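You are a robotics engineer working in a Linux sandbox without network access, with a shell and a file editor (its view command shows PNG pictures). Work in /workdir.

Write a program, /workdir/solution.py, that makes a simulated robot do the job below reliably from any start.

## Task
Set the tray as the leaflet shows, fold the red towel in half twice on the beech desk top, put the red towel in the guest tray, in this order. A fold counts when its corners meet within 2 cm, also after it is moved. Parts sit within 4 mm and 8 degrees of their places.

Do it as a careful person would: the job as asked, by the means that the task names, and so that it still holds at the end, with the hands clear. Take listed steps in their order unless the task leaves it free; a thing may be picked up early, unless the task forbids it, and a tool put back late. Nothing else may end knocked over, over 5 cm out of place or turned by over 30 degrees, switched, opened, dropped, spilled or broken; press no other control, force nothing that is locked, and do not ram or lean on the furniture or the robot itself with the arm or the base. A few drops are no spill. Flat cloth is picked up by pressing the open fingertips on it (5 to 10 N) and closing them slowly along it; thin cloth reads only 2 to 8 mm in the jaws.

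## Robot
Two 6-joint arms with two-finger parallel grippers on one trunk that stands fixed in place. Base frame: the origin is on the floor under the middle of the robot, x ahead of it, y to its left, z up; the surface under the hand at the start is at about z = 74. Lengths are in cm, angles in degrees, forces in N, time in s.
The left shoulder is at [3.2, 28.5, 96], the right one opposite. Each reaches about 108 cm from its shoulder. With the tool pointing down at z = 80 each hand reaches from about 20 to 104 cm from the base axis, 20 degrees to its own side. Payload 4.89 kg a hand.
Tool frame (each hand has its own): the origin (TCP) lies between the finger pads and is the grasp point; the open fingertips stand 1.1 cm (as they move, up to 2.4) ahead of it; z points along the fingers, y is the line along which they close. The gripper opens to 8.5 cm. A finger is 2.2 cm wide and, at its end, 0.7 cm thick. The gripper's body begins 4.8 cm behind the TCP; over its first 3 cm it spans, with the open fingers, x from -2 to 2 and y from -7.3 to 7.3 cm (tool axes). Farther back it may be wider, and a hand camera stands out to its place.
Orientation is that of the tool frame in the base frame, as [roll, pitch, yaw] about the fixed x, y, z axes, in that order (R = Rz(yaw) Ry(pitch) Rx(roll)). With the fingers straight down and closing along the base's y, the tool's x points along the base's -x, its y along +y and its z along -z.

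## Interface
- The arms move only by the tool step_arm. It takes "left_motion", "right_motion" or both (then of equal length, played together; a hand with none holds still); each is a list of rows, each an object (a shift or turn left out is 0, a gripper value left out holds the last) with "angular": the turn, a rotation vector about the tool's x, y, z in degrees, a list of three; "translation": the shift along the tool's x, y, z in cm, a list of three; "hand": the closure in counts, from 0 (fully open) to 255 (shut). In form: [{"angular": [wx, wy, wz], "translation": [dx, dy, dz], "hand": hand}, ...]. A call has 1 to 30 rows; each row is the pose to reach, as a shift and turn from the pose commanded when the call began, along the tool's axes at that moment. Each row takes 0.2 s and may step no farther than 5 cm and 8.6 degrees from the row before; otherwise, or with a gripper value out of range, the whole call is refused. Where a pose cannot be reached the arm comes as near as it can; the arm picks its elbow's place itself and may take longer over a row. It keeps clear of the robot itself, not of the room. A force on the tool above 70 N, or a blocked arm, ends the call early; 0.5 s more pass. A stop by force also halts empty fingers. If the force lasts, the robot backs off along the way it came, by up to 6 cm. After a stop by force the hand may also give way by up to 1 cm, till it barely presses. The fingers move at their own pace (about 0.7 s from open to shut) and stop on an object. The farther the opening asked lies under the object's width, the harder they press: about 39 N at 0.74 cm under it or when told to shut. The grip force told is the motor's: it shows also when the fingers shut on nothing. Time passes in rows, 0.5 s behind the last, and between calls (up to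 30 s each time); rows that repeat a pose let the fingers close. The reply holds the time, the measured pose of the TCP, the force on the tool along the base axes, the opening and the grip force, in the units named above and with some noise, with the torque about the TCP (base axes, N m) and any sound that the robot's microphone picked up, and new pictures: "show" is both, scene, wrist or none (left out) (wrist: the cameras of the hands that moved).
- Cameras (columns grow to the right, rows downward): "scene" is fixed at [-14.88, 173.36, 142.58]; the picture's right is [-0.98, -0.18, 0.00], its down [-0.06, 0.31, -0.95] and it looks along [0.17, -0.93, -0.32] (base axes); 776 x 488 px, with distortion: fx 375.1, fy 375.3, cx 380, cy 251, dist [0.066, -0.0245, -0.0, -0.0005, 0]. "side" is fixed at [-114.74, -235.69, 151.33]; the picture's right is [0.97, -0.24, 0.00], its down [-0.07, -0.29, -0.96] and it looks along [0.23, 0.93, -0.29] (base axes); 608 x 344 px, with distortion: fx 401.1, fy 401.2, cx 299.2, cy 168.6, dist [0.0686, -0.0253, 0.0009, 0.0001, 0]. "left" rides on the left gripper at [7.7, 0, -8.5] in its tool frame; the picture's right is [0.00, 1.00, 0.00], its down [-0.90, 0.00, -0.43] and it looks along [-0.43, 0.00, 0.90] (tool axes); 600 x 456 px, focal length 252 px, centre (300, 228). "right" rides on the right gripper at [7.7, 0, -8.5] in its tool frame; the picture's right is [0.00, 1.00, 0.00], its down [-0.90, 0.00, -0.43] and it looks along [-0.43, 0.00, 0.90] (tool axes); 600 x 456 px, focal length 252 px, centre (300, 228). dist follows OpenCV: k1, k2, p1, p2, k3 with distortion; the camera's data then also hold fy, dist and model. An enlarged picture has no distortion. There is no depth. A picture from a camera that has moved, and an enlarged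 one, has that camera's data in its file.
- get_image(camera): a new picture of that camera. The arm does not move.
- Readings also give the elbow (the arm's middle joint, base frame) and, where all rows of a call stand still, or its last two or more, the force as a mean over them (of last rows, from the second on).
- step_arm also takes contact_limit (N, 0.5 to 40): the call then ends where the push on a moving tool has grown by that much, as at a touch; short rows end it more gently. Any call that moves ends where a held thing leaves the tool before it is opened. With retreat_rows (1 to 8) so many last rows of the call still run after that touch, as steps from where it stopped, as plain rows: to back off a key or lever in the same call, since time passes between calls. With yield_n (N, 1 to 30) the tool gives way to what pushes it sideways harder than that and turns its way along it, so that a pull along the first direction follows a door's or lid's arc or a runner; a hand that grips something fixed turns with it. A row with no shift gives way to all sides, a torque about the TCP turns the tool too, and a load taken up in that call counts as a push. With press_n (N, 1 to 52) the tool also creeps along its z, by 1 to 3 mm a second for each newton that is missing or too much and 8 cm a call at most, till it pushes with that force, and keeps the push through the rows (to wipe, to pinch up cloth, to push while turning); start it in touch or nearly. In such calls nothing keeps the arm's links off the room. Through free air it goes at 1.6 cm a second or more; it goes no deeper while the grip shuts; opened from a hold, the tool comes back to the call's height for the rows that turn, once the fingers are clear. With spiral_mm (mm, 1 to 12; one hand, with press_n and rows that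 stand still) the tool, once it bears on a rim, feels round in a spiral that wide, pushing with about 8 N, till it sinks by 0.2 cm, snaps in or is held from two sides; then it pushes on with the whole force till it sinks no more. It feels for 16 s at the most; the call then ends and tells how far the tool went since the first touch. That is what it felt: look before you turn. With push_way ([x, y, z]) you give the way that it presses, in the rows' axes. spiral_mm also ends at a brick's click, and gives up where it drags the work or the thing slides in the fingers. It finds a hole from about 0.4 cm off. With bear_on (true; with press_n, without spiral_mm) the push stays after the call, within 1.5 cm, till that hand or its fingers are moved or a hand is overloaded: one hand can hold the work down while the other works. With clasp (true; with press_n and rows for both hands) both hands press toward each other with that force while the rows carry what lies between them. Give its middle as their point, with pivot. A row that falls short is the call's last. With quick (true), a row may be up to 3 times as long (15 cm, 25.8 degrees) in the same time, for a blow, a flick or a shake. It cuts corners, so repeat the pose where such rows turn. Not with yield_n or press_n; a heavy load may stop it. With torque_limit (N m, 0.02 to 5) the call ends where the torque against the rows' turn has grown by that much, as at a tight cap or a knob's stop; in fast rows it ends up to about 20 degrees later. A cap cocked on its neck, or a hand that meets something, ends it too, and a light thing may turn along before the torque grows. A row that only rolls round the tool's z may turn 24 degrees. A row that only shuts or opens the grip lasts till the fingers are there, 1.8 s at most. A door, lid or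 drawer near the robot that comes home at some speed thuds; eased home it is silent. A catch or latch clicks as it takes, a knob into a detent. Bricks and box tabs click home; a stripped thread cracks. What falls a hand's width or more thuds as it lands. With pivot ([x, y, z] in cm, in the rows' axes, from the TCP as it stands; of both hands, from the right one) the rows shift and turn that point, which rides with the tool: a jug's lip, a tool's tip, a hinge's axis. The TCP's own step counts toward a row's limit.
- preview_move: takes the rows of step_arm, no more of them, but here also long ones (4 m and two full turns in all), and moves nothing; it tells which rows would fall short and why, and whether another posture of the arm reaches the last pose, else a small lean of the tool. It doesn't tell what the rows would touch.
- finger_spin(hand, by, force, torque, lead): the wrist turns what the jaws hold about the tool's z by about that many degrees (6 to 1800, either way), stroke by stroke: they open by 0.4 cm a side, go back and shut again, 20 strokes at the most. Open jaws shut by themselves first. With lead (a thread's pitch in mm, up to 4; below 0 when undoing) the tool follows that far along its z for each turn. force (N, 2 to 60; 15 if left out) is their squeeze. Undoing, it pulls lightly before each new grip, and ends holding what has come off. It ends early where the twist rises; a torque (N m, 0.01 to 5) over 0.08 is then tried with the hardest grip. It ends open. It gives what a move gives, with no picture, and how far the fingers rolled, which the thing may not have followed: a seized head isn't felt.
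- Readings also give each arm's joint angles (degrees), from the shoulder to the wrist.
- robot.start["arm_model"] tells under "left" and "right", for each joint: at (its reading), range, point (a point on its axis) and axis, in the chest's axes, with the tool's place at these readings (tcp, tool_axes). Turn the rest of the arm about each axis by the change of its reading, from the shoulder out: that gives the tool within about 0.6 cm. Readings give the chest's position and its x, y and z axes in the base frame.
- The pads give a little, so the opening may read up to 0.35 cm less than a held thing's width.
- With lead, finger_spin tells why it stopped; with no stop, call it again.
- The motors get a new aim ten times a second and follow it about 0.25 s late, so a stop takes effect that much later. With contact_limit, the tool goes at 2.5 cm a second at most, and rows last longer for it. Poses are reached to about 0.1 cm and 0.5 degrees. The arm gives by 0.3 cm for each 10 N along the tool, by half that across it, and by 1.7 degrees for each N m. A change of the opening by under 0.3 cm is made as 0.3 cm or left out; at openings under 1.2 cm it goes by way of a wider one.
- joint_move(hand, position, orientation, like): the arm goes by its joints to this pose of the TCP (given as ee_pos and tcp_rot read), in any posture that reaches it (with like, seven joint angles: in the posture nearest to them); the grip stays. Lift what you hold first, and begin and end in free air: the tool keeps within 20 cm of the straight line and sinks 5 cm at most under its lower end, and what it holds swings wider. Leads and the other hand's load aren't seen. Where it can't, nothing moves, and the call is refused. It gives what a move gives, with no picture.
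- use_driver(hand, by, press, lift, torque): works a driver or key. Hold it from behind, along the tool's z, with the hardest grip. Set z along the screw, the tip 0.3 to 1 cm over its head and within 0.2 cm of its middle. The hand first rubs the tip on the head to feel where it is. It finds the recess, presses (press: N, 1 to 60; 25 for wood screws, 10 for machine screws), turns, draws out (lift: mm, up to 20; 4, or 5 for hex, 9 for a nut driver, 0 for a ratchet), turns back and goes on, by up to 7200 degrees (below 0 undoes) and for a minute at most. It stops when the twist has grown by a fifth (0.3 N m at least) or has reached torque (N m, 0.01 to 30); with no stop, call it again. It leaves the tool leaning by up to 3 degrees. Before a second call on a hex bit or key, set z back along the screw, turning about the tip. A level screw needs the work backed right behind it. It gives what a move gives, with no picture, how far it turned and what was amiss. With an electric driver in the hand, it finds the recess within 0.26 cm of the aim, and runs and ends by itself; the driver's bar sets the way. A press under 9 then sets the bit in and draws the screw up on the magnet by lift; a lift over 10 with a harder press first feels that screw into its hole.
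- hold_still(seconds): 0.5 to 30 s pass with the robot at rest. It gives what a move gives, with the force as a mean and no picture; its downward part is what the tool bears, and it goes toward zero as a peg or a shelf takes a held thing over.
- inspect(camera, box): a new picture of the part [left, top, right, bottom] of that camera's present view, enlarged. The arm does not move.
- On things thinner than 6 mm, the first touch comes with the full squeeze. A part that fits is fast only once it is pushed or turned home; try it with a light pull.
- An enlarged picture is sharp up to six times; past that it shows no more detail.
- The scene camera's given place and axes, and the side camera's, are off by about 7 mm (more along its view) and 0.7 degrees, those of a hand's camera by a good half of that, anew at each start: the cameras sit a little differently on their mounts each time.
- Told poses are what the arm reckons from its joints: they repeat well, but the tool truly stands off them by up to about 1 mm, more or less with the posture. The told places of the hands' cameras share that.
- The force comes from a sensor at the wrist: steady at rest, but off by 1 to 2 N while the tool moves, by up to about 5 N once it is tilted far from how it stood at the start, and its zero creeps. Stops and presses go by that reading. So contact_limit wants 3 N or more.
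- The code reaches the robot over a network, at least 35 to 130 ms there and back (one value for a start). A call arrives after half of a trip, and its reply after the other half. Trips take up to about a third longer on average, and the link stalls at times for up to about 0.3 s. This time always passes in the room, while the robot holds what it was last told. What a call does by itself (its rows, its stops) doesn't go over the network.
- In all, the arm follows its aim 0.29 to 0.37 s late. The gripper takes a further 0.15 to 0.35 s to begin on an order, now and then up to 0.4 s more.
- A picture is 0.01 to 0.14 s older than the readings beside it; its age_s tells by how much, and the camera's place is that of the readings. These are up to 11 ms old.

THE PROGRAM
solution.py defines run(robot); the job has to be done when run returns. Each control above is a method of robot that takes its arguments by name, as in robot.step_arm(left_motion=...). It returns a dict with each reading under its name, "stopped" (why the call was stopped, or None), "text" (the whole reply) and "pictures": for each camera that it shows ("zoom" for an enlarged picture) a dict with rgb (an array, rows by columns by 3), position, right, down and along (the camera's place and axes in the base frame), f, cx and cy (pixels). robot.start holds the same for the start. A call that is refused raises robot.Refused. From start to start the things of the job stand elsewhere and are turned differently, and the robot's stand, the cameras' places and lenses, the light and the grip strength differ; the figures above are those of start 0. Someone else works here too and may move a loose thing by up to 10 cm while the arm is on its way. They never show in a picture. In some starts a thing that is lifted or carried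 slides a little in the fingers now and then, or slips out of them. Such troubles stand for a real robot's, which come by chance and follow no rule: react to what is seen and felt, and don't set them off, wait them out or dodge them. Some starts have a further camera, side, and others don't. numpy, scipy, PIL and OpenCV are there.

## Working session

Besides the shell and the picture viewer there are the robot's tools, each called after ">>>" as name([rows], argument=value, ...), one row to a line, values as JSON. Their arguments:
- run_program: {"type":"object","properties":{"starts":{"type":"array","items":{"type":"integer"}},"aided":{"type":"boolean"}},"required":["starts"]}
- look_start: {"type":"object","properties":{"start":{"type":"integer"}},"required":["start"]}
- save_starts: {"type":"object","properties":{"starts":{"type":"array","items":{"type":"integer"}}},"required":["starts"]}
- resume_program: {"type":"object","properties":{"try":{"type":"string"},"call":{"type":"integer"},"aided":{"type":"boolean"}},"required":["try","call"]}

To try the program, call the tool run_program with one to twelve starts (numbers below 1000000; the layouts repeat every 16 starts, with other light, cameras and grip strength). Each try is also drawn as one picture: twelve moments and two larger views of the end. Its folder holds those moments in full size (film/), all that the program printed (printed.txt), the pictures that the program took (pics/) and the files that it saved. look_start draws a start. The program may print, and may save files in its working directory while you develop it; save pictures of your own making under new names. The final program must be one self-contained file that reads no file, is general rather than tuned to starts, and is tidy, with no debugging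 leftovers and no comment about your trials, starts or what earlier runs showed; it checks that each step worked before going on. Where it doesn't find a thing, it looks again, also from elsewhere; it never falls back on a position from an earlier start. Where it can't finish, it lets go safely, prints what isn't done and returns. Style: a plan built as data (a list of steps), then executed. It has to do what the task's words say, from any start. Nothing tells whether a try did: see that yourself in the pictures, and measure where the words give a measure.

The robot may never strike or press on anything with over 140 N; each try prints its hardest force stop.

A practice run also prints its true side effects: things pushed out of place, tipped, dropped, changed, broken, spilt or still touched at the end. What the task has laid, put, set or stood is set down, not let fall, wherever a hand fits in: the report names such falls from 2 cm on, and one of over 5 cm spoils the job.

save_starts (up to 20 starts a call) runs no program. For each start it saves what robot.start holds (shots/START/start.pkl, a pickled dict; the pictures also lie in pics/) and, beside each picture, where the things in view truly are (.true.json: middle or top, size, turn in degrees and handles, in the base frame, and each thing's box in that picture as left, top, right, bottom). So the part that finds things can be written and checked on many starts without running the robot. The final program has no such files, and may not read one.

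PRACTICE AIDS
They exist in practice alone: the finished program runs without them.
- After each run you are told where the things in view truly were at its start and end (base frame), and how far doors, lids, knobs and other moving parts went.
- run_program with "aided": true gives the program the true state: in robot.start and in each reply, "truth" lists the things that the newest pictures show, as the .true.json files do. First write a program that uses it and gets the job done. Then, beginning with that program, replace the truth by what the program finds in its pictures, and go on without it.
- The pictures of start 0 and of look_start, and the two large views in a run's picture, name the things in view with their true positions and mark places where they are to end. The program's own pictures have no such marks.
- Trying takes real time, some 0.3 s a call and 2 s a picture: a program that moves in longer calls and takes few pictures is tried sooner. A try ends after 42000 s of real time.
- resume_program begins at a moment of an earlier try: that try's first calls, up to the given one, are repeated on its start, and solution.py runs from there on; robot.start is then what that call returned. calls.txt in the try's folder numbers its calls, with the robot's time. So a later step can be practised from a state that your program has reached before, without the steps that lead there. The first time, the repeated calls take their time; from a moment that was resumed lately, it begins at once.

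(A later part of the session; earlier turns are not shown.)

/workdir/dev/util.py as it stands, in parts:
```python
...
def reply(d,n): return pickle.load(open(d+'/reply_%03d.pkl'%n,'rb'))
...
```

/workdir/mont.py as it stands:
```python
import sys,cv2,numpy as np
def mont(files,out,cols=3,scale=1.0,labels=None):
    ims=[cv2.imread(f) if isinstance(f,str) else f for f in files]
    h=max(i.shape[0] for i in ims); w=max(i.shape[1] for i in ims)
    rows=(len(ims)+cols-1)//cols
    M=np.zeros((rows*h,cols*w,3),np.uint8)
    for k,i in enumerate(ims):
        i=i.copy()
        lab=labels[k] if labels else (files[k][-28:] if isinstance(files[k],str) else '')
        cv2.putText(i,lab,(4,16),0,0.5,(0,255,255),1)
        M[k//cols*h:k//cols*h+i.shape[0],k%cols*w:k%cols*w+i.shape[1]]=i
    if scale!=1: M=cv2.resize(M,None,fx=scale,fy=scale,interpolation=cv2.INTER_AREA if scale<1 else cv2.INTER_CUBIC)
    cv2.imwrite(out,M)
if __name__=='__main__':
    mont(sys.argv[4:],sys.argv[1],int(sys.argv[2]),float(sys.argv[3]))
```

```bash
cd /workdir && for s in 52 58 59 61; do echo == $s; sed -n '/STEP lay it/,$p' runs/036_start$s/log.txt | cut -c1-230 | grep -vE "^#[0-9]+ [0-9]+s inspect" | head -60; done | cut -c1-200 | head -150
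```

```text
== 52
STEP lay it in the tray
   overhang -2.92
   slide [68.9  4. ] [-3.1 -0. ] -16.8
#153 2512s step_arm t=392.1 | r18 [68.84, 3.99, 76.34] [179.8, -0.2, -75.3] F[-0.3, 0.7, 0.6] o7.52 show=wrist
   touch right [68.9  4. ] changed 0.01
#154 2539s step_arm t=393.7 | r4 [68.88, 3.97, 76.05] [179.9, -0.1, -75.3] F[-0.4, 0.4, 5.8] o7.60 press_n=7.0
#155 2561s step_arm t=395.5 | r5 [65.79, 4.07, 75.99] [-179.9, 0.0, -91.8] F[1.6, 0.3, 6.4] o7.64 press_n=6.0
#156 2578s step_arm t=399.4 | l16 [61.99, 41.92, 101.87] [179.5, 0.2, 179.8] F[0.1, 0.1, 0.2] o8.47 | r16 [64.01, -0.48, 112.07] [180.0, -0.2, 179.7] F[-0.7, 0.5, 0.6] o8.51 show=wrist
      towel [[55.1, -7.1, 73.2], [56.1, -7.6, 75.2], [55.9, -7.7, 74.4], [54.8, -7.3, 73.8]] 0.28 77.2
   TRUTH [[55.1,-7.1,73.2],[56.1,-7.6,75.2],[55.9,-7.7,74.4],[54.8,-7.3,73.8]] sides 2.3 1.3 / 0.7 0.8 diag 1.6 1.9 all 2.29
   overhang 2.56
   tray [ 74. -40.] guess [ 74.  -40.2] score 0.84
#158 2590s step_arm t=404.2 | r19 [50.32, -5.78, 75.28] [-105.3, 0.0, -88.1] F[2.5, -2.6, -3.7] o5.51 
#159 2594s step_arm t=405.8 | r4 [55.45, -5.55, 75.18] [-105.4, 0.0, -88.2] F[2.3, -2.7, -4.2] o5.51 show=wrist
#160 2606s step_arm t=407.3 | r4 [55.16, -5.59, 76.82] [-105.4, 0.0, -88.1] F[2.1, -2.5, -4.3] o5.51 show=wrist
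      towel [[54.9, -7.1, 74.1], [56.1, -7.6, 75.2], [55.9, -7.7, 74.4], [54.7, -7.3, 74.3]] 0.28 77.2
#161 2633s step_arm t=410.0 | r10 [54.5, -5.63, 75.07] [-105.0, 0.0, -88.4] F[2.9, -2.8, -3.9] o1.25 
#162 2652s step_arm t=411.6 | r2 [54.54, -5.65, 75.17] [-104.8, 0.0, -88.4] F[3.3, -2.9, -1.6] o0.46 show=wrist
      towel [[55.0, -7.1, 74.9], [56.1, -7.7, 74.9], [56.0, -7.7, 74.8], [54.9, -7.3, 75.1]] 0.28 77.2
   clamped [0.46]
#163 2744s step_arm t=418.1 | r28 [81.36, -34.0, 101.12] [-151.2, -28.6, -73.1] F[2.6, -1.5, -1.9] o0.46 show=wrist
      towel [[81.9, -35.4, 101.4], [82.8, -36.0, 100.9], [82.7, -36.1, 101.1], [81.9, -35.5, 101.8]] 0.09 101.8
#164 2795s step_arm t=422.2 | r17 [64.11, -44.4, 77.78] [-135.1, -23.5, -80.2] F[3.3, -1.6, 0.3] o0.46 show=wrist
      towel [[64.6, -45.9, 78.0], [65.6, -46.4, 77.7], [65.5, -46.5, 77.8], [64.6, -46.0, 78.3]] 0.2 78.9
#165 2824s step_arm t=424.4 | r7 [65.55, -43.64, 78.86] [-135.4, -23.7, -80.1] F[2.5, -2.2, -2.7] o3.99 show=wrist
      towel [[65.0, -45.8, 78.0], [66.6, -46.4, 77.8], [66.2, -46.7, 77.8], [65.2, -46.2, 78.4]] 0.21 78.6
#166 2846s step_arm t=427.1 | r10 [59.69, -42.42, 90.5] [-135.4, -23.7, -80.1] F[2.6, -2.2, -2.6] o3.99 show=wrist
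      towel [[63.4, -46.5, 74.6], [65.5, -46.8, 75.9], [64.9, -47.2, 75.4], [63.7, -46.9, 75.4]] 0.22 78.6
#167 2860s step_arm t=431.4 | l18 [61.99, 41.93, 101.87] [179.5, 0.2, 179.8] F[0.6, 0.3, 0.2] o8.47 | r18 [74.05, -40.05, 111.99] [-179.9, -0.1, 179.9] F[-0.4, 0.1, -0.2] o8.51 show=wrist
   TRUTH [[63.4,-46.5,74.6],[65.5,-46.8,75.9],[64.9,-47.2,75.4],[63.7,-46.9,75.4]] sides 2.5 1.2 / 0.9 0.9 diag 1.8 1.9 all 2.49
   tray [ 74.25 -40.5 ] guess [ 74. -40.] score 0.88
   stowed? [11.    8.25]
   folded? share 0.232 [ 72.8 -39.6] [18.9 13. ] 8.6 [20.3 19.2 13.6] even 0.52
== 58
STEP lay it in the tray
   overhang -2.93
   slide [68.8  3.3] [-3.6 -0. ] -14.2
#144 2373s step_arm t=380.0 | r18 [68.83, 3.33, 76.28] [179.8, -0.1, -78.1] F[0.0, -1.2, 0.2] o7.51 show=wrist
   touch right [68.8  3.3] changed 0.03
#145 2389s step_arm t=381.8 | r4 [68.86, 3.4, 75.89] [179.7, 0.1, -78.2] F[-0.6, -0.1, 6.1] o7.59 press_n=7.0
#146 2415s step_arm t=383.8 | r6 [65.32, 3.3, 75.73] [-179.7, 0.1, -92.1] F[1.7, -1.0, 5.1] o7.67 press_n=6.0
#147 2432s step_arm t=387.8 | l16 [61.99, 41.98, 101.96] [-180.0, -0.1, 179.9] F[-1.2, -0.2, 0.0] o8.53 | r16 [63.66, -1.01, 111.94] [-180.0, -0.1, -179.9] F[-0.8, -0.5, -0.8] o8.53 show=wrist
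      towel [[55.4, -8.1, 74.6], [55.6, -8.1, 73.9], [55.4, -8.9, 74.0], [55.9, -8.7, 74.3]] 0.26 75.8
   TRUTH [[55.4,-8.1,74.6],[55.6,-8.1,73.9],[55.4,-8.9,74.0],[55.9,-8.7,74.3]] sides 0.7 0.6 / 0.8 0.8 diag 1.0 0.8 all 1.00
   overhang 2.16
   slide [66.   3.5] [-0.5 -0. ] -3.8
#149 2447s step_arm t=392.1 | r16 [65.87, 3.41, 76.29] [179.7, -0.1, -88.1] F[-0.1, -1.6, 0.4] o7.51 show=wrist
   touch right [66.   3.5] changed 0.03
#150 2466s step_arm t=393.8 | r4 [65.92, 3.48, 75.81] [179.7, 0.0, -88.0] F[-1.0, -1.6, 7.4] o7.64 press_n=7.0
#151 2488s step_arm t=395.1 | r2 [65.48, 3.47, 75.82] [179.8, -0.1, -91.9] F[1.5, -1.4, 3.8] o7.59 press_n=6.0
#152 2508s step_arm t=399.2 | l16 [62.0, 41.98, 101.95] [-180.0, -0.1, 179.9] F[-0.4, 0.0, 0.2] o8.53 | r16 [63.63, -1.03, 111.91] [179.9, 0.2, 179.8] F[-1.2, -1.1, -0.3] o8.53 show=wrist
      towel [[54.7, -7.6, 74.1], [55.2, -7.7, 73.2], [55.0, -8.5, 73.3], [55.2, -8.3, 74.0]] 0.26 75.9
   TRUTH [[54.7,-7.6,74.1],[55.2,-7.7,73.2],[55.0,-8.5,73.3],[55.2,-8.3,74.0]] sides 1.0 0.8 / 0.9 0.8 diag 1.2 1.0 all 1.24
   overhang 2.59
   tray [ 74.   -40.25] guess [ 74.  -40.4] score 0.81
#154 2522s step_arm t=404.2 | r19 [50.4, -6.55, 75.04] [-105.3, -0.2, -90.0] F[1.0, 1.2, 1.3] o5.51 
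#155 2528s step_arm t=405.9 | r4 [55.48, -6.57, 75.01] [-105.1, 0.2, -90.1] F[0.7, 1.6, 1.4] o5.51 show=wrist
#156 2542s step_arm t=407.5 | r4 [55.13, -6.54, 76.74] [-105.1, 0.2, -90.1] F[1.7, 0.5, 0.9] o5.51 show=wrist
      towel [[54.7, -7.6, 74.9], [54.9, -7.7, 74.1], [54.8, -8.5, 74.3], [55.2, -8.3, 74.5]] 0.26 75.9
#157 2567s step_arm t=410.3 | r10 [54.53, -6.5, 75.01] [-105.2, 0.0, -90.1] F[1.2, 1.0, 1.2] o1.33 
#158 2590s step_arm t=412.5 | r2 [54.57, -6.5, 75.11] [-104.9, 0.0, -90.1] F[2.3, 0.6, 3.8] o0.44 show=wrist
      towel [[54.7, -7.6, 75.2], [55.1, -7.7, 74.9], [54.9, -8.5, 75.0], [55.3, -8.3, 75.0]] 0.26 75.9
   clamped [0.44]
#159 2679s step_arm t=418.9 | r28 [80.64, -33.36, 100.64] [-149.6, -33.0, -70.8] F[0.4, -0.6, -0.1] o0.44 show=wrist
      towel [[81.2, -34.1, 101.1], [81.2, -34.5, 100.9], [81.4, -34.9, 101.2], [81.7, -34.8, 101.0]] 0.09 101.2
#160 2741s step_arm t=423.2 | r17 [64.81, -45.24, 77.78] [-133.3, -27.7, -78.9] F[3.0, 1.3, 3.9] o0.44 show=wrist
      towel [[65.3, -46.1, 78.3], [65.4, -46.5, 78.0], [65.5, -46.9, 78.3], [65.8, -46.8, 78.1]] 0.22 78.6
#161 2770s step_arm t=425.4 | r7 [66.17, -44.44, 78.76] [-133.4, -27.7, -78.9] F[0.4, -0.3, -0.2] o4.08 show=wrist
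      towel [[66.1, -45.9, 78.5], [65.8, -46.5, 77.8], [65.9, -47.0, 78.2], [66.4, -46.8, 78.2]] 0.22 78.6
#162 2792s step_arm t=428.3 | r10 [60.2, -43.06, 90.23] [-133.4, -27.7, -78.8] F[1.2, 0.7, 0.1] o4.08 show=wrist
      towel [[64.7, -47.0, 75.4], [64.8, -47.7, 74.6], [64.7, -48.1, 74.8], [65.4, -47.8, 75.0]] 0.23 78.6
#163 2801s step_arm t=432.7 | l18 [61.98, 41.99, 101.98] [-180.0, -0.1, 179.9] F[-0.6, 0.0, -0.2] o8.53 | r18 [74.03, -40.25, 111.9] [-179.7, -0.2, 180.0] F[-0.2, -1.3, 0.4] o8.53 show=wrist
   TRUTH [[64.7,-47.0,75.4],[64.8,-47.7,74.6],[64.7,-48.1,74.8],[65.4,-47.8,75.0]] sides 1.1 0.8 / 1.1 0.5 diag 1.3 0.7 all 1.25
   tray [ 74.25 -40.5 ] guess [ 74.  -40.2] score 0.89
   stowed? [11.25  8.75]
   folded? share 0.235 [ 72.4 -39.8] [17.6 13.9] 4.0 [18.9 16.  14.9] even 0.51
SETBACK the towel does not lie as it should
#165 2805s step_arm t=434.1 | r1 [74.02, -40.25, 111.91] [-179.7, -0.2, 180.0] F[0.0, -1.3, 0.5] o8.53 
#166 2812s step_arm t=436.7 | r8 [62.02, -42.0, 101.9] [-180.0, 0.0, -180.0] F[-0.5, -1.0, -0.4] o8.53 
#167 2815s step_arm t=437.7 | l1 [61.98, 41.99, 101.98] [-180.0, -0.1, 179.9] F[-0.8, 0.1, -0.5] o8.53 
#168 2819s step_arm t=439.3 | l4 [61.98, 42.02, 101.99] [-180.0, 0.1, 179.9] F[-1.0, 0.0, 0.1] o8.53 
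#169 2826s step_arm t=441.1 | l5 [61.98, 42.03, 102.01] [-180.0, 0.2, 179.9] F[-1.0, 0.4, 0.0] o8.53 | r5 [72.37, -39.85, 111.98] [179.8, 0.1, -180.0] F[-0.4, -0.5, -1.1] o8.53 show=wrist
   TRUTH [[64.7,-47.0,75.4],[64.8,-47.7,74.6],[64.7,-48.1,74.8],[65.4,-47.8,75.0]] sides 1.1 0.8 / 1.1 0.5 diag 1.3 0.7 all 1.25
   folded? share 0.244 [ 72.5 -39.7] [18.  14.2] 4.0 [19.3 16.3 15.3] even 0.51
   folded? share 0.244 [ 72.5 -39.7] [18.  14.2] 4.0 [19.3 16.3 15.3] even 0.51
   flat? share 0.24 [18.  14.2] short [11.7 13.  11.5 14.2]
STEP spread the towel out
== 59
STEP lay it in the tray
   overhang -2.99
   slide [68.4  4. ] [-2.7 -0. ] -18.5
#184 3505s step_arm t=501.6 | r18 [68.4, 4.07, 76.5] [179.9, 0.1, -73.5] F[-0.5, -0.4, 0.3] o7.52 show=wrist
   touch right [68.4  4. ] changed 0.03
#185 3523s step_arm t=503.2 | r4 [68.49, 4.1, 76.13] [-179.9, 0.2, -73.5] F[-0.5, -0.8, 6.7] o7.64 press_n=7.0
#186 3548s step_arm t=504.9 | r5 [65.75, 4.11, 76.16] [-179.7, 0.1, -92.0] F[2.2, -0.3, 4.7] o7.64 press_n=6.0
#187 3568s step_arm t=509.0 | l16 [62.06, 41.99, 102.18] [180.0, -0.3, 180.0] F[0.6, -0.1, -0.1] o8.52 | r16 [63.94, -0.47, 112.04] [-180.0, -0.1, -179.9] F[0.4, -0.4, -1.5] o8.52 show=wrist
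      towel [[55.5, -8.0, 74.8], [55.2, -7.9, 74.1], [55.5, -8.2, 74.1], [55.3, -7.6, 74.8]] 0.26 76.4
   TRUTH [[55.5,-8.0,74.8],[55.2,-7.9,74.1],[55.5,-8.2,74.1],[55.3,-7.6,74.8]] sides 0.8 0.9 / 0.4 0.4 diag 0.7 0.8 all 0.94
   overhang 2.25
   slide [66.   3.8] [-0.3 -0. ] -4.2
#189 3580s step_arm t=513.2 | r16 [65.94, 3.82, 76.35] [179.8, -0.2, -87.7] F[0.2, -0.6, 0.3] o7.52 show=wrist
   touch right [66.   3.8] changed 0.01
#190 3596s step_arm t=514.8 | r4 [66.01, 3.78, 76.05] [-179.8, 0.0, -87.7] F[-0.1, 0.0, 6.0] o7.64 press_n=7.0
#191 3609s step_arm t=515.9 | r2 [65.65, 3.85, 76.1] [-179.6, 0.1, -91.9] F[1.2, 0.0, 5.3] o7.60 press_n=6.0
#192 3626s step_arm t=519.8 | l16 [62.07, 41.97, 102.09] [180.0, -0.3, 180.0] F[0.1, -0.2, 0.2] o8.52 | r16 [64.27, -0.54, 112.08] [-179.7, -0.4, -180.0] F[-0.2, -0.5, -0.9] o8.52 show=wrist
      towel [[54.8, -7.4, 74.3], [54.8, -7.3, 73.1], [55.1, -7.7, 73.3], [54.6, -7.0, 74.2]] 0.25 76.4
   TRUTH [[54.8,-7.4,74.3],[54.8,-7.3,73.1],[55.1,-7.7,73.3],[54.6,-7.0,74.2]] sides 1.2 1.2 / 0.5 0.5 diag 1.1 1.2 all 1.24
   overhang 2.70
   tray [ 74.25 -35.25] guess [ 74.1 -35.2] score 0.90
#194 3638s step_arm t=524.7 | r19 [50.58, -5.48, 75.32] [-105.8, -0.2, -90.0] F[1.1, -1.1, 6.6] o5.52 
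#195 3646s step_arm t=526.2 | r4 [55.67, -5.52, 75.23] [-105.2, 0.0, -90.1] F[-0.7, 0.5, 5.8] o5.52 show=wrist
#196 3659s step_arm t=527.8 | r4 [55.4, -5.53, 76.93] [-105.2, 0.0, -90.1] F[1.0, -0.8, 6.0] o5.52 show=wrist
      towel [[54.9, -7.5, 75.2], [54.6, -7.4, 74.5], [55.0, -7.7, 74.4], [54.6, -7.0, 75.2]] 0.25 76.4
#197 3682s step_arm t=530.5 | r10 [54.67, -5.48, 75.21] [-105.2, 0.1, -90.2] F[-2.3, -0.8, 6.8] o1.28 
#198 3738s step_arm t=536.4 | r2 [54.61, -5.47, 75.04] [-105.4, 0.0, -90.1] F[-3.5, -0.7, 5.9] o0.64 show=wrist
      towel [[54.8, -7.5, 74.8], [54.5, -7.3, 74.8], [55.0, -7.6, 74.6], [54.5, -7.0, 75.2]] 0.25 76.4
   clamped [0.64]
#199 3802s step_arm t=542.3 | r26 [81.16, -28.57, 100.37] [-150.1, -32.2, -71.3] F[-0.3, 0.8, 3.3] o0.52 show=wrist
      towel [[81.9, -30.2, 101.1], [81.6, -30.1, 101.2], [81.8, -30.6, 101.1], [81.6, -29.6, 101.1]] 0.1 101.2
#200 3857s step_arm t=547.1 | r17 [65.42, -39.82, 77.89] [-133.8, -26.6, -79.2] F[1.3, 1.3, 7.2] o0.48 show=wrist
      towel [[66.0, -41.6, 78.5], [65.6, -41.5, 78.6], [65.9, -41.9, 78.4], [65.6, -41.0, 78.6]] 0.24 78.6
#201 3879s step_arm t=549.3 | r7 [66.75, -39.01, 78.92] [-134.2, -26.8, -79.0] F[0.2, 0.2, 4.5] o4.00 show=wrist
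      towel [[66.4, -41.5, 78.8], [66.0, -41.4, 78.7], [66.3, -41.8, 78.5], [66.1, -41.0, 78.8]] 0.24 78.8
#202 3896s step_arm t=552.0 | r10 [60.84, -37.66, 90.42] [-134.3, -26.8, -79.0] F[0.6, 0.0, 3.5] o4.00 show=wrist
      towel [[64.8, -42.3, 75.1], [64.5, -42.3, 74.9], [64.8, -42.8, 74.9], [64.7, -41.6, 75.1]] 0.25 77.0
#203 3904s step_arm t=556.3 | l18 [62.06, 41.98, 102.1] [-179.8, 0.2, -180.0] F[0.5, 0.0, 0.3] o8.52 | r18 [74.26, -35.28, 112.08] [-179.7, 0.0, 179.8] F[-0.2, -0.1, -1.0] o8.52 show=wrist
   TRUTH [[64.8,-42.3,75.1],[64.5,-42.3,74.9],[64.8,-42.8,74.9],[64.7,-41.6,75.1]] sides 0.4 1.2 / 0.7 0.6 diag 0.5 0.8 all 1.22
   tray [ 74.25 -35.5 ] guess [ 74.2 -35.2] score 0.89
   stowed? [10.    8.25]
   folded? share 0.257 [ 74.3 -35.3] [19.9 13.7] 2.9 [20.1 19.6 13.5] even 0.56
== 61
STEP lay it in the tray
   overhang -2.41
   slide [69.1  3.2] [-4. -0.] -9.7
#150 2600s step_arm t=376.8 | r17 [69.06, 3.22, 76.34] [179.9, -0.2, -82.2] F[0.2, 0.8, 2.0] o7.52 show=wrist
   touch right [69.1  3.2] changed 0.02
#151 2622s step_arm t=378.3 | r4 [69.12, 3.26, 76.15] [180.0, -0.1, -82.2] F[-0.4, -0.1, 5.6] o7.56 press_n=7.0
#152 2647s step_arm t=380.4 | r7 [65.13, 3.2, 75.86] [179.8, 0.1, -92.1] F[1.7, -0.2, 4.8] o7.68 press_n=6.0
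#153 2665s step_arm t=384.2 | l16 [61.91, 41.91, 102.08] [-180.0, 0.0, -179.6] F[-0.4, -0.4, 0.4] o8.51 | r16 [63.16, -0.96, 112.06] [-179.9, 0.1, -179.9] F[-0.3, 0.2, -0.2] o8.51 show=wrist
      towel [[56.6, -9.0, 74.1], [56.2, -8.8, 75.0], [56.4, -8.5, 74.6], [56.4, -8.9, 74.2]] 0.26 76.0
   TRUTH [[56.6,-9.0,74.1],[56.2,-8.8,75.0],[56.4,-8.5,74.6],[56.4,-8.9,74.2]] sides 1.0 0.6 / 0.2 0.5 diag 0.7 0.8 all 1.00
   overhang 1.44
   slide [65.9  3.4] [-0.6 -0. ] -7.7
#155 2684s step_arm t=388.5 | r17 [65.85, 3.36, 76.37] [180.0, -0.2, -84.4] F[-0.4, 0.5, 0.9] o7.52 show=wrist
   touch right [65.9  3.4] changed 0.02
#156 2702s step_arm t=390.1 | r4 [65.86, 3.38, 76.06] [179.9, -0.1, -84.4] F[-0.1, -0.6, 5.1] o7.56 press_n=7.0
#157 2718s step_arm t=391.3 | r3 [65.41, 3.36, 75.97] [179.7, 0.1, -91.8] F[0.3, -0.4, 4.1] o7.60 press_n=6.0
#158 2737s step_arm t=395.2 | l16 [61.92, 41.9, 102.07] [180.0, 0.0, 179.9] F[-0.6, -0.1, 0.7] o8.51 | r16 [63.27, -0.65, 112.0] [-179.5, 0.3, -180.0] F[-0.2, 0.3, -0.1] o8.47 show=wrist
      towel [[56.1, -8.6, 74.0], [55.6, -8.2, 75.0], [55.9, -8.1, 74.5], [55.9, -8.5, 74.2]] 0.26 76.1
```

```bash
cd /workdir && cat dev/p.py; cat dev/sh4.py; cat runs/036_start52/printed.txt | tail -20
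```

```text
"""p.py RUN cols scale n:key ...: raw pictures of replies"""
from util import *
d='/workdir/runs/'+sys.argv[1]; ims=[]; names=[]
for a in sys.argv[4:]:
    n,k=a.split(':'); k={'l':'left','r':'right','z':'zoom','s':'scene','d':'side'}[k]
    ims.append(reply(d,int(n))['pictures'][k]['rgb'][:,:,::-1].copy()); names.append(a)
mont(ims,'/workdir/view/a.png',int(sys.argv[2]),float(sys.argv[3]),names)
"""sh4.py k cols dx dy RUN_start:n,n ...: rectified zooms centred on the towel"""
from util import *
k=float(sys.argv[1]); ims=[]; names=[]; dx,dy=map(int,sys.argv[3:5])
for a in sys.argv[5:]:
    r,ns=a.split(':'); d='/workdir/runs/'+r; log=open(d+'/log.txt').read()
    for n in ns.split(','):
        h=re.search(r'^#%s .*inspect.* camera=(\w+)'%n,log,re.M).group(1)
        v=view(d,int(n),h,key='zoom'); c=truth(v.reply)['red towel']['centre']; x0,y0=int(c[0]-dx/2),int(c[1]-dy/2)
        ims.append(rect(v,x0,x0+dx,y0,y0+dy,k=k,z=74.4)); names.append(r.split('start')[-1]+' #'+n)
mont(ims,'/workdir/view/a.png',int(sys.argv[2]),1.0,names)
```

```bash
cd /workdir && sed -n '/STEP lay it/,$p' runs/036_start61/log.txt | grep -E "TRUTH|towel|slide|overhang|clamped|SETBACK" | cut -c1-170; for s in 52 58 59 61; do echo == $s;  sed -n '/STEP fold it in half again/,/STEP lay it/p' runs/036_start$s/log.txt | grep -E "TRUTH|towel|slide|overhang|clamped|SETBACK" | cut -c1-170; done
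```

```text
   overhang -2.41
   slide [69.1  3.2] [-4. -0.] -9.7
      towel [[56.6, -9.0, 74.1], [56.2, -8.8, 75.0], [56.4, -8.5, 74.6], [56.4, -8.9, 74.2]] 0.26 76.0
   TRUTH [[56.6,-9.0,74.1],[56.2,-8.8,75.0],[56.4,-8.5,74.6],[56.4,-8.9,74.2]] sides 1.0 0.6 / 0.2 0.5 diag 0.7 0.8 all 1.00
   overhang 1.44
   slide [65.9  3.4] [-0.6 -0. ] -7.7
      towel [[56.1, -8.6, 74.0], [55.6, -8.2, 75.0], [55.9, -8.1, 74.5], [55.9, -8.5, 74.2]] 0.26 76.1
   TRUTH [[56.1,-8.6,74.0],[55.6,-8.2,75.0],[55.9,-8.1,74.5],[55.9,-8.5,74.2]] sides 1.2 0.5 / 0.3 0.6 diag 0.7 0.9 all 1.19
   overhang 1.91
   slide [65.8  3.6] [-0.4 -0. ] -5.9
      towel [[55.6, -8.0, 73.4], [54.8, -7.5, 74.6], [55.3, -7.5, 74.1], [55.5, -7.8, 73.5]] 0.26 76.1
   TRUTH [[55.6,-8.0,73.4],[54.8,-7.5,74.6],[55.3,-7.5,74.1],[55.5,-7.8,73.5]] sides 1.5 0.7 / 0.2 0.7 diag 0.9 1.3 all 1.53
   overhang 2.46
   slide [65.7  3.7] [-0.3 -0. ] -3.2
      towel [[55.6, -8.0, 73.4], [54.8, -7.5, 74.6], [55.3, -7.5, 74.2], [55.5, -7.8, 73.6]] 0.26 76.1
      towel [[55.6, -7.7, 72.9], [54.5, -7.2, 74.3], [55.0, -7.2, 73.8], [55.5, -7.4, 73.1]] 0.26 76.1
   TRUTH [[55.6,-7.7,72.9],[54.5,-7.2,74.3],[55.0,-7.2,73.8],[55.5,-7.4,73.1]] sides 1.8 0.9 / 0.4 0.7 diag 1.2 1.6 all 1.85
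SETBACK the towel's corners do not jut out over the desk's edge
   TRUTH [[55.6,-7.7,72.9],[54.5,-7.2,74.3],[55.0,-7.2,73.8],[55.5,-7.4,73.1]] sides 1.8 0.9 / 0.4 0.7 diag 1.2 1.6 all 1.85
   overhang 2.70
      towel [[55.2, -7.8, 74.0], [54.6, -7.2, 75.1], [55.0, -7.3, 74.6], [55.0, -7.6, 74.1]] 0.26 76.1
      towel [[55.2, -7.8, 74.7], [54.6, -7.2, 75.2], [55.0, -7.3, 75.0], [55.0, -7.7, 74.8]] 0.26 76.1
   clamped [0.51]
      towel [[82.1, -30.6, 101.1], [81.7, -29.7, 101.3], [81.9, -30.0, 101.0], [82.0, -30.4, 101.1]] 0.09 101.3
      towel [[65.9, -41.8, 78.2], [65.4, -40.9, 78.5], [65.7, -41.2, 78.2], [65.7, -41.6, 78.3]] 0.2 79.3
      towel [[66.2, -41.8, 78.0], [66.4, -40.6, 78.6], [66.4, -41.0, 78.2], [66.1, -41.6, 78.0]] 0.2 78.9
      towel [[65.5, -42.9, 74.6], [65.3, -41.6, 75.9], [65.5, -42.0, 75.5], [65.6, -42.4, 74.8]] 0.21 78.9
   TRUTH [[65.5,-42.9,74.6],[65.3,-41.6,75.9],[65.5,-42.0,75.5],[65.6,-42.4,74.8]] sides 1.8 0.8 / 0.5 0.6 diag 1.3 1.4 all 1.85
== 52
   overhang 3.00
      towel [[59.9, -9.7, 74.1], [54.5, 17.6, 73.9], [54.0, 16.9, 74.8], [59.9, -9.9, 74.5]] 0.51 75.4
      towel [[59.9, -9.7, 74.1], [54.7, 17.7, 74.8], [54.0, 16.9, 75.1], [59.9, -9.9, 74.5]] 0.51 75.4
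   clamped [0.27]
      towel [[60.4, -9.7, 74.1], [58.7, 4.1, 87.0], [57.6, 3.7, 86.5], [60.4, -9.9, 74.5]] 0.32 87.0
      towel [[60.4, -9.7, 74.1], [61.3, -10.2, 76.0], [60.3, -9.2, 76.3], [60.3, -9.9, 74.3]] 0.26 78.2
      towel [[60.3, -9.3, 74.1], [61.4, -10.2, 76.2], [60.3, -9.1, 76.5], [60.3, -9.6, 74.4]] 0.25 83.5
      towel [[60.3, -9.4, 74.1], [61.3, -10.1, 76.0], [60.2, -9.1, 76.3], [60.2, -9.6, 74.3]] 0.26 78.0
      towel [[60.4, -9.5, 74.1], [62.8, -9.0, 77.3], [61.8, -9.5, 76.6], [60.4, -9.7, 74.3]] 0.26 77.4
      towel [[60.4, -9.5, 74.1], [63.1, -9.1, 77.1], [62.0, -9.6, 76.1], [60.4, -9.7, 74.4]] 0.26 77.4
      towel [[60.4, -9.5, 74.1], [62.0, -9.8, 75.1], [61.6, -9.8, 74.4], [60.3, -9.7, 74.2]] 0.27 77.2
   TRUTH [[60.4,-9.5,74.1],[62.0,-9.8,75.1],[61.6,-9.8,74.4],[60.3,-9.7,74.2]] sides 1.9 1.3 / 0.2 0.8 diag 1.3 1.9 all 1.93
== 58
   overhang 3.10
      towel [[54.3, 17.5, 74.1], [60.0, -9.6, 74.1], [60.0, -10.5, 74.7], [54.2, 16.7, 74.5]] 0.52 75.4
      towel [[54.4, 17.5, 74.9], [60.0, -9.6, 74.1], [59.9, -10.4, 74.7], [54.3, 16.7, 75.1]] 0.52 75.4
   clamped [0.29]
      towel [[58.5, 3.8, 86.9], [60.2, -9.5, 74.1], [60.2, -10.3, 74.7], [57.8, 3.5, 86.1]] 0.31 86.9
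      towel [[61.9, -10.1, 76.0], [60.2, -9.5, 74.1], [60.3, -10.2, 74.2], [60.9, -9.2, 76.3]] 0.25 76.9
      towel [[61.7, -10.2, 76.0], [60.2, -9.5, 74.1], [60.2, -10.3, 74.2], [60.7, -9.2, 76.3]] 0.26 76.4
      towel [[61.7, -10.2, 76.0], [60.2, -9.5, 74.1], [60.2, -10.3, 74.2], [60.7, -9.3, 76.3]] 0.26 76.4
      towel [[62.0, -10.2, 76.8], [60.2, -9.5, 74.1], [60.2, -10.3, 74.2], [61.0, -9.5, 76.3]] 0.26 76.8
      towel [[61.2, -10.4, 75.1], [60.2, -9.5, 74.1], [60.2, -10.3, 74.2], [60.6, -9.9, 74.5]] 0.26 75.9
      towel [[61.2, -10.4, 75.2], [60.2, -9.5, 74.1], [60.2, -10.3, 74.2], [60.6, -9.9, 74.5]] 0.26 75.9
   TRUTH [[61.2,-10.4,75.2],[60.2,-9.5,74.1],[60.2,-10.3,74.2],[60.6,-9.9,74.5]] sides 1.7 0.6 / 1.0 0.8 diag 1.4 0.7 all 1.74
== 59
   overhang 3.48
      towel [[54.1, 16.9, 74.6], [60.3, -10.0, 74.5], [60.7, -10.3, 74.5], [54.3, 16.8, 74.2]] 0.52 75.3
      towel [[54.1, 16.9, 75.0], [60.3, -10.0, 74.5], [60.7, -10.2, 74.5], [54.3, 16.9, 74.8]] 0.52 75.3
   clamped [0.28]
      towel [[54.2, 16.9, 75.1], [60.3, -9.9, 74.5], [60.7, -10.2, 74.5], [54.4, 16.9, 74.9]] 0.52 75.3
      towel [[58.2, 3.6, 86.7], [60.7, -10.1, 74.6], [61.1, -10.4, 74.5], [58.5, 3.8, 86.8]] 0.31 86.8
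      towel [[61.0, -9.4, 76.4], [60.7, -10.2, 74.5], [61.2, -10.4, 74.5], [61.4, -9.9, 76.4]] 0.26 76.8
      towel [[60.9, -9.5, 76.4], [60.7, -10.2, 74.4], [61.2, -10.5, 74.4], [61.3, -10.0, 76.3]] 0.26 76.6
      towel [[60.9, -9.5, 76.4], [60.7, -10.3, 74.4], [61.2, -10.5, 74.4], [61.3, -10.0, 76.3]] 0.26 76.6
      towel [[60.9, -9.5, 76.4], [60.7, -10.3, 74.4], [61.2, -10.5, 74.4], [61.3, -10.0, 76.4]] 0.26 76.6
      towel [[61.4, -9.7, 76.9], [60.7, -10.2, 74.4], [61.1, -10.5, 74.5], [61.5, -9.8, 77.1]] 0.27 77.1
      towel [[61.1, -10.2, 75.3], [60.7, -10.3, 74.4], [61.1, -10.5, 74.4], [60.9, -10.1, 75.3]] 0.27 76.4
   TRUTH [[61.1,-10.2,75.3],[60.7,-10.3,74.4],[61.1,-10.5,74.4],[60.9,-10.1,75.3]] sides 1.0 1.0 / 0.2 0.4 diag 0.9 0.9 all 1.00
== 61
   overhang 3.24
      towel [[59.8, -9.6, 74.1], [54.2, 17.5, 74.2], [54.3, 17.0, 74.6], [59.8, -9.0, 74.3]] 0.51 75.3
      towel [[59.8, -9.6, 74.1], [54.3, 17.5, 74.9], [54.4, 17.0, 75.0], [59.8, -9.0, 74.3]] 0.51 75.3
   clamped [0.29]
      towel [[59.8, -9.6, 74.1], [54.3, 17.5, 74.9], [54.4, 17.0, 75.0], [59.7, -9.0, 74.3]] 0.51 75.3
      towel [[60.3, -9.8, 74.1], [58.0, 4.3, 87.1], [57.7, 4.1, 86.4], [60.2, -9.2, 74.3]] 0.32 87.1
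      towel [[60.4, -9.9, 74.1], [60.6, -9.7, 76.4], [60.4, -8.6, 76.3], [60.2, -9.6, 74.2]] 0.26 77.6
      towel [[60.0, -9.6, 74.1], [60.5, -9.7, 76.4], [60.2, -8.7, 76.3], [59.9, -9.5, 74.2]] 0.26 76.4
      towel [[60.0, -9.6, 74.1], [60.5, -9.8, 76.4], [60.2, -8.7, 76.3], [59.9, -9.5, 74.2]] 0.26 76.4
      towel [[60.0, -9.6, 74.1], [60.6, -9.4, 77.0], [60.3, -8.6, 76.5], [59.9, -9.5, 74.2]] 0.26 77.0
      towel [[60.0, -9.6, 74.1], [59.8, -9.7, 75.0], [59.9, -9.1, 74.6], [59.9, -9.5, 74.2]] 0.26 76.0
   TRUTH [[60.0,-9.6,74.1],[59.8,-9.7,75.0],[59.9,-9.1,74.6],[59.9,-9.5,74.2]] sides 0.9 0.6 / 0.2 0.7 diag 0.7 0.8 all 0.93
```

```bash
cd /workdir/dev && grep -n "inspect" ../runs/036_start{52,58,59,61}/log.txt | cut -c1-80 | awk -F: '{print $1,$3}' | awk '{print $1,$2}' | tr '\n' ' ' | sed 's#../runs/036_##g; s#/log.txt##g'; python sh4.py 14 4 30 26 036_start52:168 036_start58:164 036_start59:204 036_start61:186
```

```text
start52 #56 start52 #64 start52 #75 start52 #89 start52 #101 start52 #118 start52 #131 start52 #152 start52 #157 start52 #168 start58 #61 start58 #69 start58 #80 start58 #93 start58 #110 start58 #122 start58 #143 start58 #148 start58 #153 start58 #164 start58 #170 start59 #57 start59 #65 start59 #76 start59 #89 start59 #97 start59 #108 start59 #121 start59 #133 start59 #150 start59 #162 start59 #183 start59 #188 start59 #193 start59 #204 start61 #55 start61 #63 start61 #74 start61 #87 start61 #99 start61 #116 start61 #128 start61 #149 start61 #154 start61 #159 start61 #164 start61 #169 start61 #175 start61 #186 
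```

View /workdir/view/a.png

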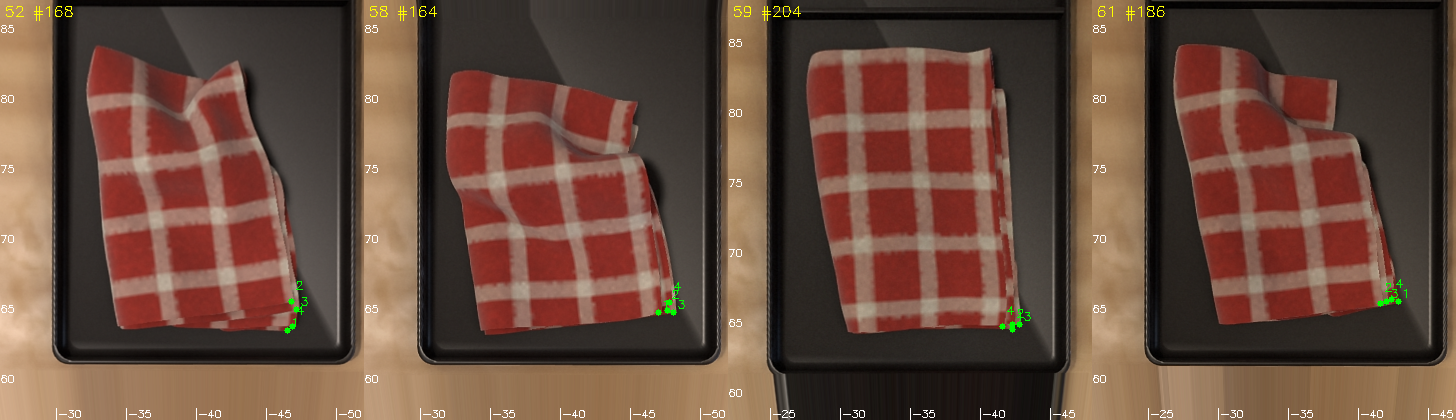

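```bash
cd /workdir/dev && cat util.py | head -60; python - <<'E'
from util import *
ims=[];names=[]
for s,ns in ((58,(159,160,162)),(59,(199,200,202)),(61,(181,182,184))):
    for n in ns:
        try: ims.append(reply('/workdir/runs/036_start%d'%s,n)['pictures']['right']['rgb'][:,:,::-1].copy()); names.append('%d:%d'%(s,n))
        except Exception as e: print(s,n,e)
mont(ims,'/workdir/view/a.png',3,0.8,names)
E
```

```text
import sys; sys.path[:0]=['/workdir/dev','/workdir']
from lib import *
import glob,pickle,time,os,re
from mont import mont
np.set_printoptions(precision=2,suppress=True,linewidth=200)
def truth(r): return {(x['name']+('_top' if 'top' in x else '')):x for x in (r.get('truth') or [])}
def state(d):
    st=pickle.load(open(d+'/state.pkl','rb')); cams={}
    for h,(m,t) in st['cams'].items():
        cams[h]=Camera(); cams[h].mount=m; cams[h].tint=t
    return st,cams
def reply(d,n): return pickle.load(open(d+'/reply_%03d.pkl'%n,'rb'))
def view(d,n,h='right',cams=None,key=None):
    r=reply(d,n); cams=cams or state(d)[1]; p=r['pictures'][key or h]
    v=View(p,cams[h],r.get(h+'_opening',8.5)); v.bgr=p['rgb'][:,:,::-1].copy(); v.reply=r; return v
def dots(im,px,col=(0,255,0),k=1,r=1):
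    for p in np.reshape(px,(-1,2)): cv2.circle(im,tuple(((p+.5)*k).astype(int).tolist()),r,col,-1)
def lastn(d,key):
    return [int(f[-7:-4]) for f in sorted(glob.glob(d+'/reply_*.pkl')) if key in pickle.load(open(f,'rb'))['pictures']]
def rect(v,x0=55,x1=98,y0=-22,y1=32,k=16,z=74.2,tr=None):
    g=plane(np.arange(x1,x0,-1/k),np.arange(y1,y0,-1/k),z); im=sample(v.bgr,v.project(g))
    for x in range(60,x1,5): cv2.putText(im,str(x),(0,int((x1-x)*k)+4),0,0.35,(255,255,255),1)
    for y in range(-50,y1,5): cv2.putText(im,'|%d'%y,(int((y1-y)*k)-1,im.shape[0]-3),0,0.35,(255,255,255),1)
    t=truth(v.reply).get('red towel')
    if t:
        for i,c in enumerate(t['own_corners']):
            p=(int((y1-c[1])*k),int((x1-c[0])*k)); cv2.circle(im,p,3,(0,255,0),-1); cv2.putText(im,str(i+1),(p[0]+4,p[1]-4-8*(i%2)),0,0.4,(0,255,0),1)
    return im
import lib
lib.note=print; lib.snapshot=lambda *a:0
class B:
    rings=Bench.rings
    def __init__(s,d):
        st,s.cameras=state(d); s.desk=st['desk']; s.wood=st['wood']; s.front=st.get('front',57.3); s.places={x:st['places'][x.name] for x in PARTS+RINGS}
def mark(im,p,x1=98,y1=32,k=16,col=(255,255,0),d=None):
    q=lambda p:(int((y1-p[1])*k),int((x1-p[0])*k)); cv2.circle(im,q(p),4,col,1)
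    if d is not None: cv2.line(im,q(p),q(p[:2]+3*d),col,1)
```

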